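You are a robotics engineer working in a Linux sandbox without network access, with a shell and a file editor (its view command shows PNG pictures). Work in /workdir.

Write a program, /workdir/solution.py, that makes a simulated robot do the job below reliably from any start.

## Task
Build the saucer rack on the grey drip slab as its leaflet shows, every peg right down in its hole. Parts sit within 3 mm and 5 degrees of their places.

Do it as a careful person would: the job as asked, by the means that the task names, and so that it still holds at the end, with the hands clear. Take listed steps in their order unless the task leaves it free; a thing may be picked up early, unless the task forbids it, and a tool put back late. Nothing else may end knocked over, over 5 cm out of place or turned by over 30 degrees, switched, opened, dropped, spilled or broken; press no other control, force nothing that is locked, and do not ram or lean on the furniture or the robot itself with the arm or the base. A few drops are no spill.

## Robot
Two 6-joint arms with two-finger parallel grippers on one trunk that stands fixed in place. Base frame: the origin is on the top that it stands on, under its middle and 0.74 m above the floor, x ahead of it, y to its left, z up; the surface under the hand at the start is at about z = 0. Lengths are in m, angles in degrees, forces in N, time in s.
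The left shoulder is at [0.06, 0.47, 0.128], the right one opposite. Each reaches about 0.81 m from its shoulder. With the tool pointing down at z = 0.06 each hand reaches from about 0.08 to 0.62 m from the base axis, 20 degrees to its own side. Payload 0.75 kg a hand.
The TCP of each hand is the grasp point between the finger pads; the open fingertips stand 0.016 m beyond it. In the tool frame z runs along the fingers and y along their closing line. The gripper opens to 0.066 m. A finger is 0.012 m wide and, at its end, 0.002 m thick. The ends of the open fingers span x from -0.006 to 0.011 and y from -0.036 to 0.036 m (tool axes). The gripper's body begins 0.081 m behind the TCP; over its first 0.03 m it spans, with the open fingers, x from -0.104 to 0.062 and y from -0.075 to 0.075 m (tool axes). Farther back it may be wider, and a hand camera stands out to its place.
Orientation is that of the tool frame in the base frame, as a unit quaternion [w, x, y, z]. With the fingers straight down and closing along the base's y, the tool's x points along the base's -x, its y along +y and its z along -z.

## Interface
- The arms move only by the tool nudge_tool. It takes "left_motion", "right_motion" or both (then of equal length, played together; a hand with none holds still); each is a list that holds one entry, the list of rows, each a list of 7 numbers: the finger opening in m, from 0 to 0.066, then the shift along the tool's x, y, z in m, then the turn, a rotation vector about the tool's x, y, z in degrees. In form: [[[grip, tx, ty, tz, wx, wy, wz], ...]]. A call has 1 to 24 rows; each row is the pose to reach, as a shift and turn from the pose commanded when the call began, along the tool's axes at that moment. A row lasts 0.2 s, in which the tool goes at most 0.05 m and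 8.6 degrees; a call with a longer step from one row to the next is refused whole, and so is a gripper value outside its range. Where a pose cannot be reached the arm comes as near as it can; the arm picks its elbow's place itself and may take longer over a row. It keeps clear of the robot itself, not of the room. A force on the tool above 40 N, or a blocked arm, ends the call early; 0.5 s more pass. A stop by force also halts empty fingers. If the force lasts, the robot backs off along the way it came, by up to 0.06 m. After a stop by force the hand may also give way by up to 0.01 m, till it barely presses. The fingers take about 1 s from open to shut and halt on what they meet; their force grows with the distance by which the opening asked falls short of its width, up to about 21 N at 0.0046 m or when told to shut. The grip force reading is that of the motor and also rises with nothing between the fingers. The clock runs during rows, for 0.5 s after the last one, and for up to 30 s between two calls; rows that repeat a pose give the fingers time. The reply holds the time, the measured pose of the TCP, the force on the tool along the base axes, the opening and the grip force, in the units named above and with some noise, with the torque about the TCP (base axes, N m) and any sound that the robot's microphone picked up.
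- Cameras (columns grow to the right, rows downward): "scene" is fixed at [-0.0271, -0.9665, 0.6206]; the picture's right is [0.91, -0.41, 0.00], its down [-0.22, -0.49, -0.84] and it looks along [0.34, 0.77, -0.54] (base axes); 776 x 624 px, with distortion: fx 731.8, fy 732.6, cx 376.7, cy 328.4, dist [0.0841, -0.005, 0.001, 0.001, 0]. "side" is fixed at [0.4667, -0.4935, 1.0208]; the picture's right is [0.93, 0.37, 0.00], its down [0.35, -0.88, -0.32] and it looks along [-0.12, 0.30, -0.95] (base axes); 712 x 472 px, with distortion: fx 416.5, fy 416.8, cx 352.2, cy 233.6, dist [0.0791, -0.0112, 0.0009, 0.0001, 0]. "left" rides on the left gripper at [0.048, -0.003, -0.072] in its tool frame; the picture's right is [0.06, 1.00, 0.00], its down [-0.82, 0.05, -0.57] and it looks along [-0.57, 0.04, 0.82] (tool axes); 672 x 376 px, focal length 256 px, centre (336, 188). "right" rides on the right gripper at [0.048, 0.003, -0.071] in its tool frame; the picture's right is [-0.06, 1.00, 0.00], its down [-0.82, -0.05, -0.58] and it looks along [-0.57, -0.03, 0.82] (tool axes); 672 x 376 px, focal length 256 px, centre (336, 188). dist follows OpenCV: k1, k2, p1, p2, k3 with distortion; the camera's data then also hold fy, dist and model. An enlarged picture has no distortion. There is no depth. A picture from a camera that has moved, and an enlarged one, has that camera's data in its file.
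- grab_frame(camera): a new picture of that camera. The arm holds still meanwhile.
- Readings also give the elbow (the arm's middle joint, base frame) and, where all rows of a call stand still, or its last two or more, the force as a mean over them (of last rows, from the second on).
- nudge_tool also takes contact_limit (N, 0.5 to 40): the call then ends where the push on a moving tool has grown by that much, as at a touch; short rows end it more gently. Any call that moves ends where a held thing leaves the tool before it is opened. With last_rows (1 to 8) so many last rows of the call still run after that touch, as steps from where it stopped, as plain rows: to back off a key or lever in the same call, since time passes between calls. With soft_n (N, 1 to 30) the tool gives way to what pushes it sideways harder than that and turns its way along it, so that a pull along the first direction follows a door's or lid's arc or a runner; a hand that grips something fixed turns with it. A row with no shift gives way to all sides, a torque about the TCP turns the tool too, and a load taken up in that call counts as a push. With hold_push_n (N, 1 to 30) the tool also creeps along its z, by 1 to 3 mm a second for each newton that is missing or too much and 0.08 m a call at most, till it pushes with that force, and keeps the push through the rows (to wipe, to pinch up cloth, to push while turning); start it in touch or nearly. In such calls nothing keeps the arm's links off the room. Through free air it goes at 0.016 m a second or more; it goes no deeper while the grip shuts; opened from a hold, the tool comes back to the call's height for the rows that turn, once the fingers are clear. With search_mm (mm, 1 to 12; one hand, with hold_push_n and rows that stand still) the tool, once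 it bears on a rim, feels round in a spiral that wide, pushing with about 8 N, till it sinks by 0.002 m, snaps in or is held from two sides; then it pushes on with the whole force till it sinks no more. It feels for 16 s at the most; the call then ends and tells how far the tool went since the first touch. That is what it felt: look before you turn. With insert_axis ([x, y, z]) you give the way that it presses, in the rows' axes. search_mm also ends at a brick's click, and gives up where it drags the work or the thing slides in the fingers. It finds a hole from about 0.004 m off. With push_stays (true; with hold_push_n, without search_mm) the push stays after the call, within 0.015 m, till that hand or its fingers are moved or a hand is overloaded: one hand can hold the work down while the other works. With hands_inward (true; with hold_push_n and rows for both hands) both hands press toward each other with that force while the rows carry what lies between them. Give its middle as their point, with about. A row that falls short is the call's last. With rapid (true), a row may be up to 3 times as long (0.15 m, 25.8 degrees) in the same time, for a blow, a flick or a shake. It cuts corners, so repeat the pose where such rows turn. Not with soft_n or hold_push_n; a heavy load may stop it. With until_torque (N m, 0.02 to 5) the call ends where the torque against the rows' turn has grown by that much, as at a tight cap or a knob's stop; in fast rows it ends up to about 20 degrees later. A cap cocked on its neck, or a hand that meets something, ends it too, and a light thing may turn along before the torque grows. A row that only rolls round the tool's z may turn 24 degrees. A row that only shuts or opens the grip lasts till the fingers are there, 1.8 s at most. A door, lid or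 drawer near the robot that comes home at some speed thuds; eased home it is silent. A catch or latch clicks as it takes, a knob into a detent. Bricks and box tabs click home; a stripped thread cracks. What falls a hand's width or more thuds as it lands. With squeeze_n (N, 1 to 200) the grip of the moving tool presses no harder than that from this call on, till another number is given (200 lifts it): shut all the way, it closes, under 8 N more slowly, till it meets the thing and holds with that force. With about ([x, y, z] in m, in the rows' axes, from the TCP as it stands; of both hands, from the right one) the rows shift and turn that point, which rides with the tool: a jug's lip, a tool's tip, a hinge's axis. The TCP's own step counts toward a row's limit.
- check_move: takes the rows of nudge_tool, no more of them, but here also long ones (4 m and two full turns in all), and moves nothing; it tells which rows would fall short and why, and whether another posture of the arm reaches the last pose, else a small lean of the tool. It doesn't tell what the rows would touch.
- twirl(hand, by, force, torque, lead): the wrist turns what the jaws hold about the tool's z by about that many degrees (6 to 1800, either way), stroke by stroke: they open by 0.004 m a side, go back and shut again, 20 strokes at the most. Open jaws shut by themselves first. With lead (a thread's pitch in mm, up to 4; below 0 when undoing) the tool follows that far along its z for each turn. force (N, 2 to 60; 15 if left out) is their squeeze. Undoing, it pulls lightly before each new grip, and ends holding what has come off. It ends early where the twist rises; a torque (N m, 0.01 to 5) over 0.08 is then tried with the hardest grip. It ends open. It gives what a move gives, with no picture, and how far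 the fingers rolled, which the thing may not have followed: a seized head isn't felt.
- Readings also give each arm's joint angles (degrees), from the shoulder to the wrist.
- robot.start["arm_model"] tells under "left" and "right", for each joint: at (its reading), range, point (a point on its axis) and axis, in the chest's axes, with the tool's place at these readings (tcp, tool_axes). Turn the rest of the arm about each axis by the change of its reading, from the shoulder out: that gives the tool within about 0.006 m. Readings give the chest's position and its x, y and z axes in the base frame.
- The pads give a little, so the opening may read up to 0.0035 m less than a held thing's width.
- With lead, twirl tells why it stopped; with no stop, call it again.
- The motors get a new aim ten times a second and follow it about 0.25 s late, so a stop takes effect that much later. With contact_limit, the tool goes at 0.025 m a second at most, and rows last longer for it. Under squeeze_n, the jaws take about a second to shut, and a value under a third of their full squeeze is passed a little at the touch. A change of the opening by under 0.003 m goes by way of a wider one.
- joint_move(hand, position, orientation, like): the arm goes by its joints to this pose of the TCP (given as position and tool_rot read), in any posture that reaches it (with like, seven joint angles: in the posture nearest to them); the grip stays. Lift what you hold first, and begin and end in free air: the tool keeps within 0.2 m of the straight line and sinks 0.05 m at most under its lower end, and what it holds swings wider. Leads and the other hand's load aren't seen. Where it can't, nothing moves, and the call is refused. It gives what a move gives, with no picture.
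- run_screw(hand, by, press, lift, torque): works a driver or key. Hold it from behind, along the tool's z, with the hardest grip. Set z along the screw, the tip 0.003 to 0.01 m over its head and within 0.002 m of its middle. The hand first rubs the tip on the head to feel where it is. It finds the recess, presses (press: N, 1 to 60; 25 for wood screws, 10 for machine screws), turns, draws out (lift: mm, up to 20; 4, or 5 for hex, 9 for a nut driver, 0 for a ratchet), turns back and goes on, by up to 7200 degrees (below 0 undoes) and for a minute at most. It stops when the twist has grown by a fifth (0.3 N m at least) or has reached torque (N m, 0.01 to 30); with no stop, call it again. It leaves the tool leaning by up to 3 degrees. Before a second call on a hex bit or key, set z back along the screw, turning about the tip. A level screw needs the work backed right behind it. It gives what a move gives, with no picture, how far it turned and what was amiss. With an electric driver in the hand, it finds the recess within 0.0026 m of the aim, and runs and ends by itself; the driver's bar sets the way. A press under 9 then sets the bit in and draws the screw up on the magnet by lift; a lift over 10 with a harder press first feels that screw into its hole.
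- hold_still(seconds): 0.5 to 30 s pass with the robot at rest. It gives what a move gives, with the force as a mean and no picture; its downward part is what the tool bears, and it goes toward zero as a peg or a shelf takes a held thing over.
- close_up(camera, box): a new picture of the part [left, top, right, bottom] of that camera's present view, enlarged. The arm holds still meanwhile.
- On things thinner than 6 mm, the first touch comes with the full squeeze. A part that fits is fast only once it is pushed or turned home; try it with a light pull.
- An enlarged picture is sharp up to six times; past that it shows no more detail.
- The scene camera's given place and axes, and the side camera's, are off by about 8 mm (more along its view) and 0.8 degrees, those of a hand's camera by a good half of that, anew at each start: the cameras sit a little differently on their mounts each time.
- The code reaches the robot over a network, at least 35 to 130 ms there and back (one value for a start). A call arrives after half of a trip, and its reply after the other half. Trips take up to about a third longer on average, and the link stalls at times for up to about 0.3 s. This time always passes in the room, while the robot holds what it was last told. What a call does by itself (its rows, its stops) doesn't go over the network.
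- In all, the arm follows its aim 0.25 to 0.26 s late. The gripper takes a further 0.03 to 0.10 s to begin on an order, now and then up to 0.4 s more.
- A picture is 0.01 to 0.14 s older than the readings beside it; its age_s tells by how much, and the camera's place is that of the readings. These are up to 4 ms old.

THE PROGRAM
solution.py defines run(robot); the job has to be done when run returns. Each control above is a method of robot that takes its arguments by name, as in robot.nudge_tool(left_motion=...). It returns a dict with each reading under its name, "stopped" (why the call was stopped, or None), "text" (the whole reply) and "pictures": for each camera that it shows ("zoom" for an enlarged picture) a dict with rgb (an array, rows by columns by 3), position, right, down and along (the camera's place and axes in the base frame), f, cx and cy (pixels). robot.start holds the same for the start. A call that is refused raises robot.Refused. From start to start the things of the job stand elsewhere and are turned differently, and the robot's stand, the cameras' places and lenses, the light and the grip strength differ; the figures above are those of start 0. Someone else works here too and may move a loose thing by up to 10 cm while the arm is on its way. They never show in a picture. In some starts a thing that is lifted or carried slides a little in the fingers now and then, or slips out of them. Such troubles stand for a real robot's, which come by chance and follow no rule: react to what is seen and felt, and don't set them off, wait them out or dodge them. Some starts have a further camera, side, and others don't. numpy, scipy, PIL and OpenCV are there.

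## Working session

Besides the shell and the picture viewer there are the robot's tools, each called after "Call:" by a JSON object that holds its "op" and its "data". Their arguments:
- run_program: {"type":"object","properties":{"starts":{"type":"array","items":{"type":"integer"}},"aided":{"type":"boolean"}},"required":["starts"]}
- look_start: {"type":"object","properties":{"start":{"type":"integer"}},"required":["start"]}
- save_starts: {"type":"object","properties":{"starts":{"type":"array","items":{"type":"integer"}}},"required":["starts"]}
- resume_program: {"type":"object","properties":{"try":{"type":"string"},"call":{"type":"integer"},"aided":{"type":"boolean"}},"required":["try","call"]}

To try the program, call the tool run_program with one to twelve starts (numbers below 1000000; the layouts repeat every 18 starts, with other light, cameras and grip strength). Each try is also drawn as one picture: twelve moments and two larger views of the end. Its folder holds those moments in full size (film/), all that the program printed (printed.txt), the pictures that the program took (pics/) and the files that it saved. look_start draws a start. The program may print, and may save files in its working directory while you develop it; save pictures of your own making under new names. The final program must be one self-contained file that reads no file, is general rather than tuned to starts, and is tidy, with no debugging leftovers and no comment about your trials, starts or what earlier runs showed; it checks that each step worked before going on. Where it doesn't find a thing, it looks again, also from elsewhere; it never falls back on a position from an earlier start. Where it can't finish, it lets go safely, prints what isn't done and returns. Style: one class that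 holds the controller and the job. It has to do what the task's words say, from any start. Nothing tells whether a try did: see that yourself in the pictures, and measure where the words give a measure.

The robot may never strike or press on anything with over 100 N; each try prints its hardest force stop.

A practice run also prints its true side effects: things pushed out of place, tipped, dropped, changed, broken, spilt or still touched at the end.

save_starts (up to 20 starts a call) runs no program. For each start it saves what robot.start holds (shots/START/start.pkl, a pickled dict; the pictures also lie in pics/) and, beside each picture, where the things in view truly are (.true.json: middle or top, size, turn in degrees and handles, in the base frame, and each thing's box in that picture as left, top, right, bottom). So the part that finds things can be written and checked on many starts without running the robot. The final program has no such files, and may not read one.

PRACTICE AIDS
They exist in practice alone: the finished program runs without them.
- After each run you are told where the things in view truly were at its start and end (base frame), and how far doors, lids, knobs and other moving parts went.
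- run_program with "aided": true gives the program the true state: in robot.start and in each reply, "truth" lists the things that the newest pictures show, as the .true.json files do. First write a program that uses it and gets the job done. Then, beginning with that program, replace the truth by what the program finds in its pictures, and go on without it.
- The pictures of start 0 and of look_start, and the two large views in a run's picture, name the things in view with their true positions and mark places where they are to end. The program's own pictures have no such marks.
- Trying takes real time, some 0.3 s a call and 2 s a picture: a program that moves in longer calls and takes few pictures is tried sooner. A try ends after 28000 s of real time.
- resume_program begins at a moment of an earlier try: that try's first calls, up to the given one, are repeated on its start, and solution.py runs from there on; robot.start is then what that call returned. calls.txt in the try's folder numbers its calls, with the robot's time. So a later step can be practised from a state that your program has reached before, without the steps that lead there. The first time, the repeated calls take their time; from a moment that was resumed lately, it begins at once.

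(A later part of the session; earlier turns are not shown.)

```bash
cd /workdir && cmp solution.py dev/final019.py && echo same && ls -d runs/019* && ls runs/019_start180 runs/019_start180/film
```

```text
same
runs/019_start180
runs/019_start183
runs/019_start184
runs/019_start186
runs/019_start189
runs/019_start193
runs/019_start195
runs/019_start196
runs/019_start199
runs/019_start202
runs/019_start208
runs/019_start210
runs/019_start180:
calls.txt
film
film.png
pics
printed.txt
solution.py

runs/019_start180/film:
00_0s.png
01_27s.png
02_94s.png
03_120s.png
04_152s.png
05_187s.png
06_259s.png
07_323s.png
08_400s.png
09_495s.png
10_680s.png
11_781s.png
```

```bash
cd /workdir && python3 - <<'E'
import glob
from PIL import Image, ImageDraw
ds=sorted(glob.glob('runs/019_start*'))
ims=[]
for d in ds:
    f=sorted(glob.glob(d+'/film/*.png'))[-1]
    im=Image.open(f).convert('RGB')
    print(d,f,im.size)
    im=im.resize((640,int(640*im.size[1]/im.size[0])))
    ImageDraw.Draw(im).text((5,5),d,fill=(255,0,0))
    ims.append(im)
w,h=ims[0].size
for k in range(2):
    M=Image.new('RGB',(w*3,h*2))
    for i,im in enumerate(ims[k*6:k*6+6]):
        M.paste(im,((i%3)*w,(i//3)*h))
    M.save(f'dev/end019_{k}.png')
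E
for d in runs/019_start*; do echo "== $d"; cmp $d/solution.py solution.py; cat $d/printed.txt; done
```

```text
runs/019_start180 runs/019_start180/film/11_781s.png (640, 400)
runs/019_start183 runs/019_start183/film/11_711s.png (640, 400)
runs/019_start184 runs/019_start184/film/11_818s.png (640, 400)
runs/019_start186 runs/019_start186/film/11_664s.png (640, 400)
runs/019_start189 runs/019_start189/film/11_700s.png (640, 400)
runs/019_start193 runs/019_start193/film/11_792s.png (640, 400)
runs/019_start195 runs/019_start195/film/11_1005s.png (640, 400)
runs/019_start196 runs/019_start196/film/11_735s.png (640, 400)
runs/019_start199 runs/019_start199/film/11_778s.png (640, 400)
runs/019_start202 runs/019_start202/film/11_859s.png (640, 400)
runs/019_start208 runs/019_start208/film/11_829s.png (640, 400)
runs/019_start210 runs/019_start210/film/11_822s.png (640, 400)
== runs/019_start180
The tall peg has not gone in; trying again.
The rack is built.
== runs/019_start183
The short peg has not gone in; trying again.
The rack is built.
== runs/019_start184
The rack is built.
== runs/019_start186
The rack is built.
== runs/019_start189
Setback: the right arm was stopped: out of reach.
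The bar has not gone in; trying again.
The rack is built.
== runs/019_start193
The bar has not gone in; trying again.
The rack is built.
== runs/019_start195
Setback: the rail is not where it should be.
Setback: there is no room to set the rail down.
The rack is built.
== runs/019_start196
The tall peg has not gone in; trying again.
The bar has not gone in; trying again.
The rack is built.
== runs/019_start199
Setback: the rail is not where it should be.
The rack is built.
== runs/019_start202
The short peg has not gone in; trying again.
Setback: the holder is not where it should be.
The rack is built.
== runs/019_start208
The bar has not gone in; trying again.
The rack is built.
== runs/019_start210
The rack is built.
```

View /workdir/dev/end019_0.png

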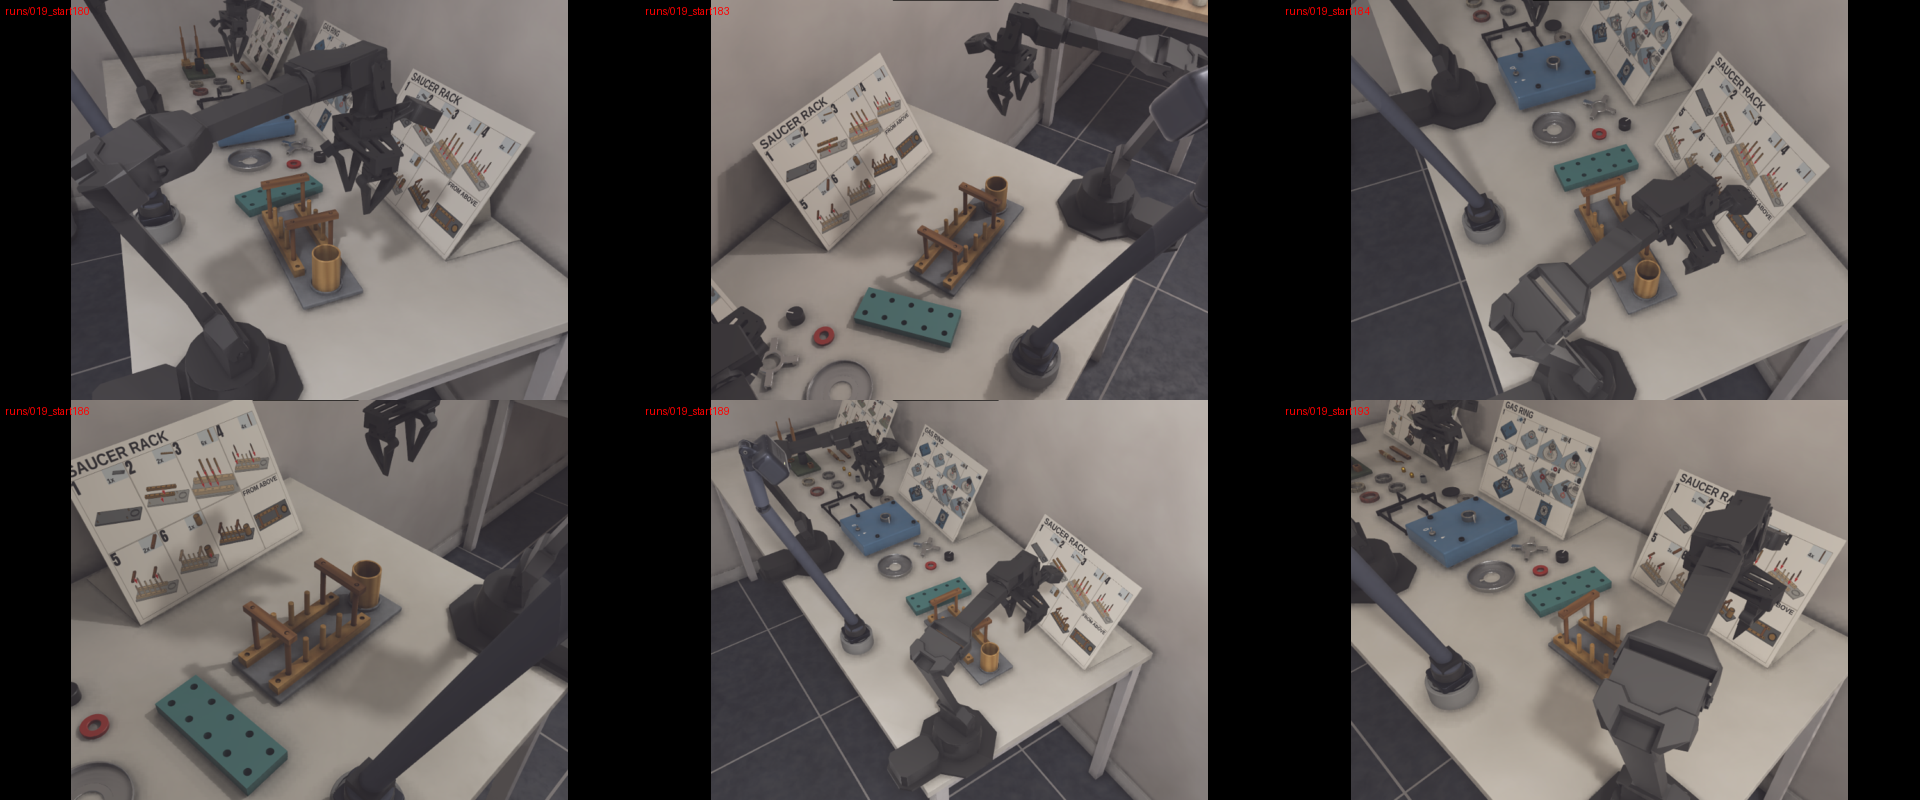

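View /workdir/dev/end019_1.png

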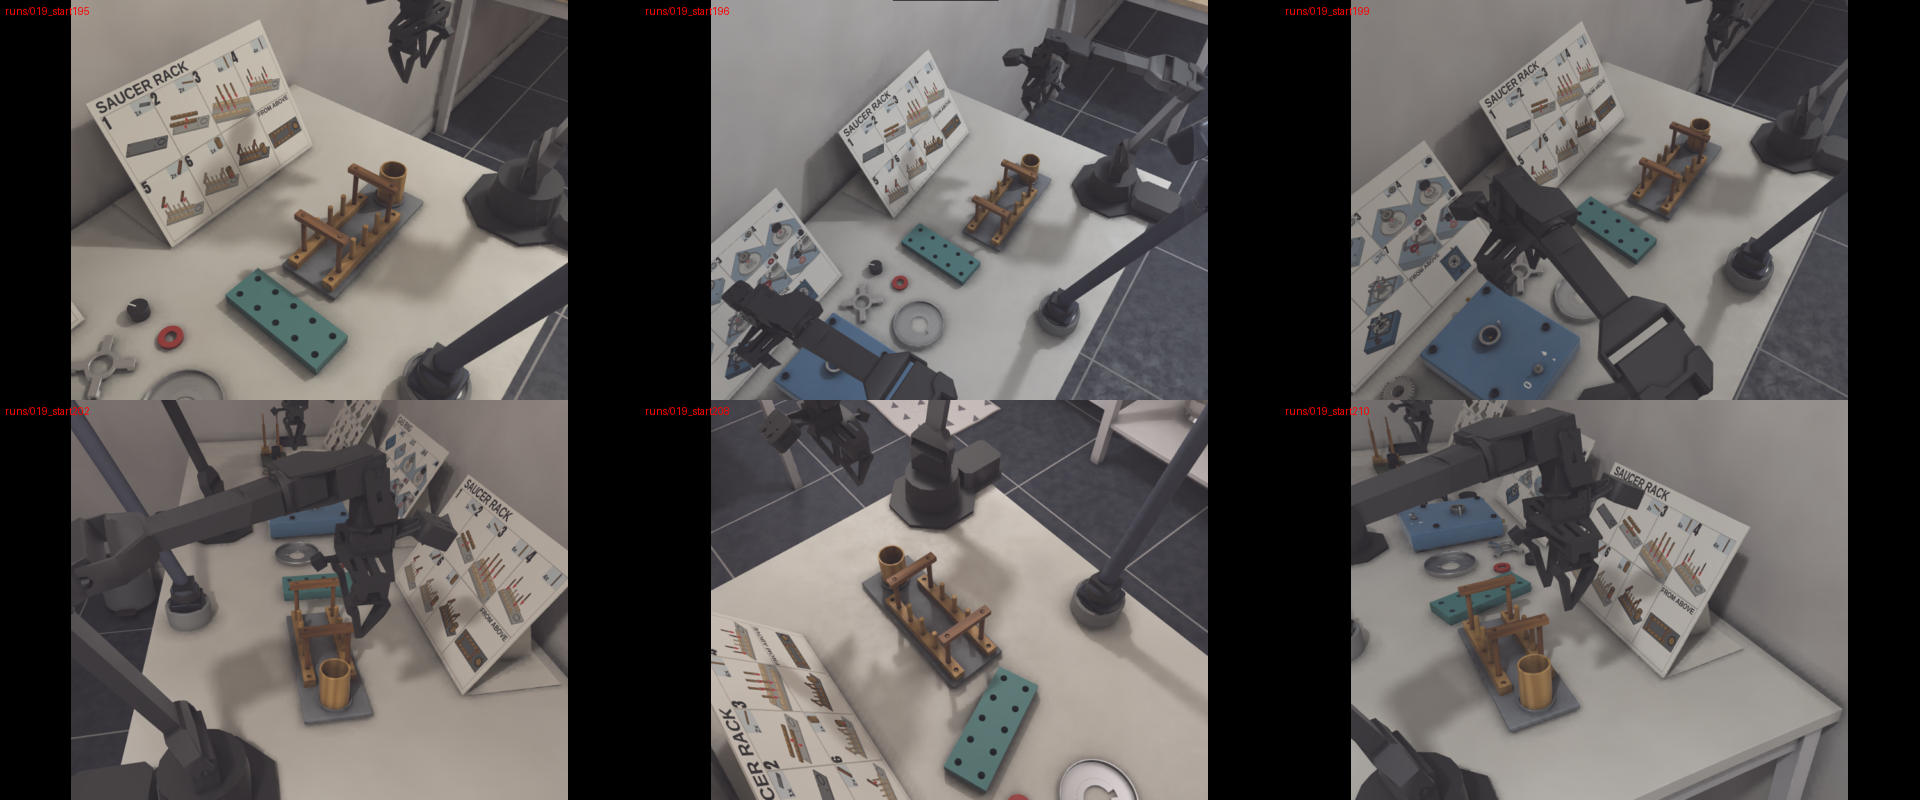

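View /workdir/runs/019_start193/film.png

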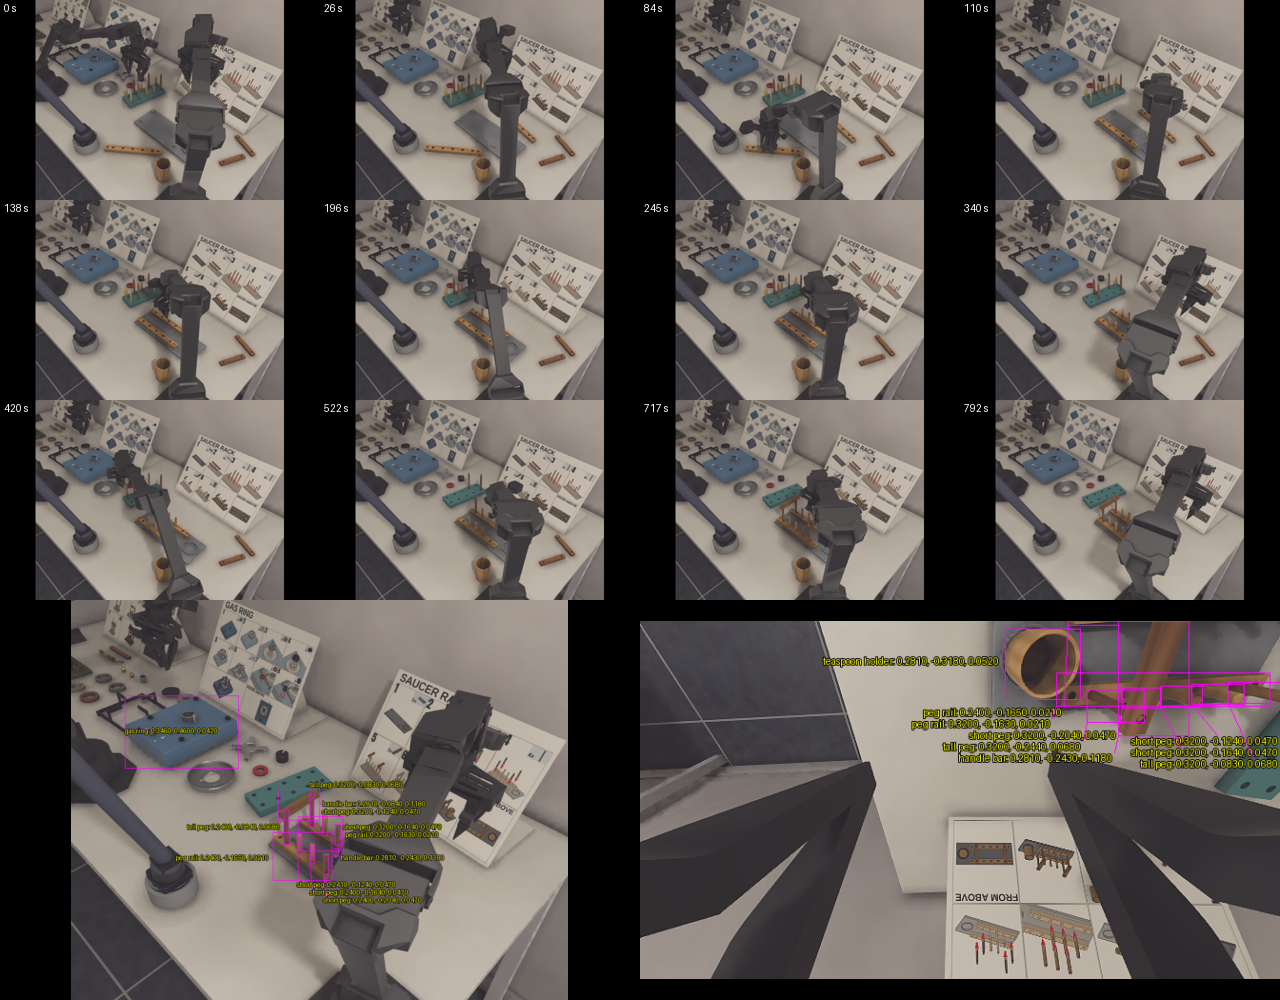

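```bash
cd /workdir && ls runs/019_start193/pics | tail -8; grep -n "open(\|import \|truth\|imwrite\|imread\|pickle" solution.py | head -20
```

```text
566_right.json
566_right.png
569_right.json
569_right.png
571_right.json
571_right.png
574_right.json
574_right.png
7:from contextlib import suppress
8:from functools import cache
9:from itertools import combinations, islice
10:from operator import itemgetter
11:from types import SimpleNamespace as Record
13:import cv2
14:import numpy as np
15:from scipy import ndimage
16:from scipy.spatial import ConvexHull
17:from scipy.spatial.transform import Rotation
```

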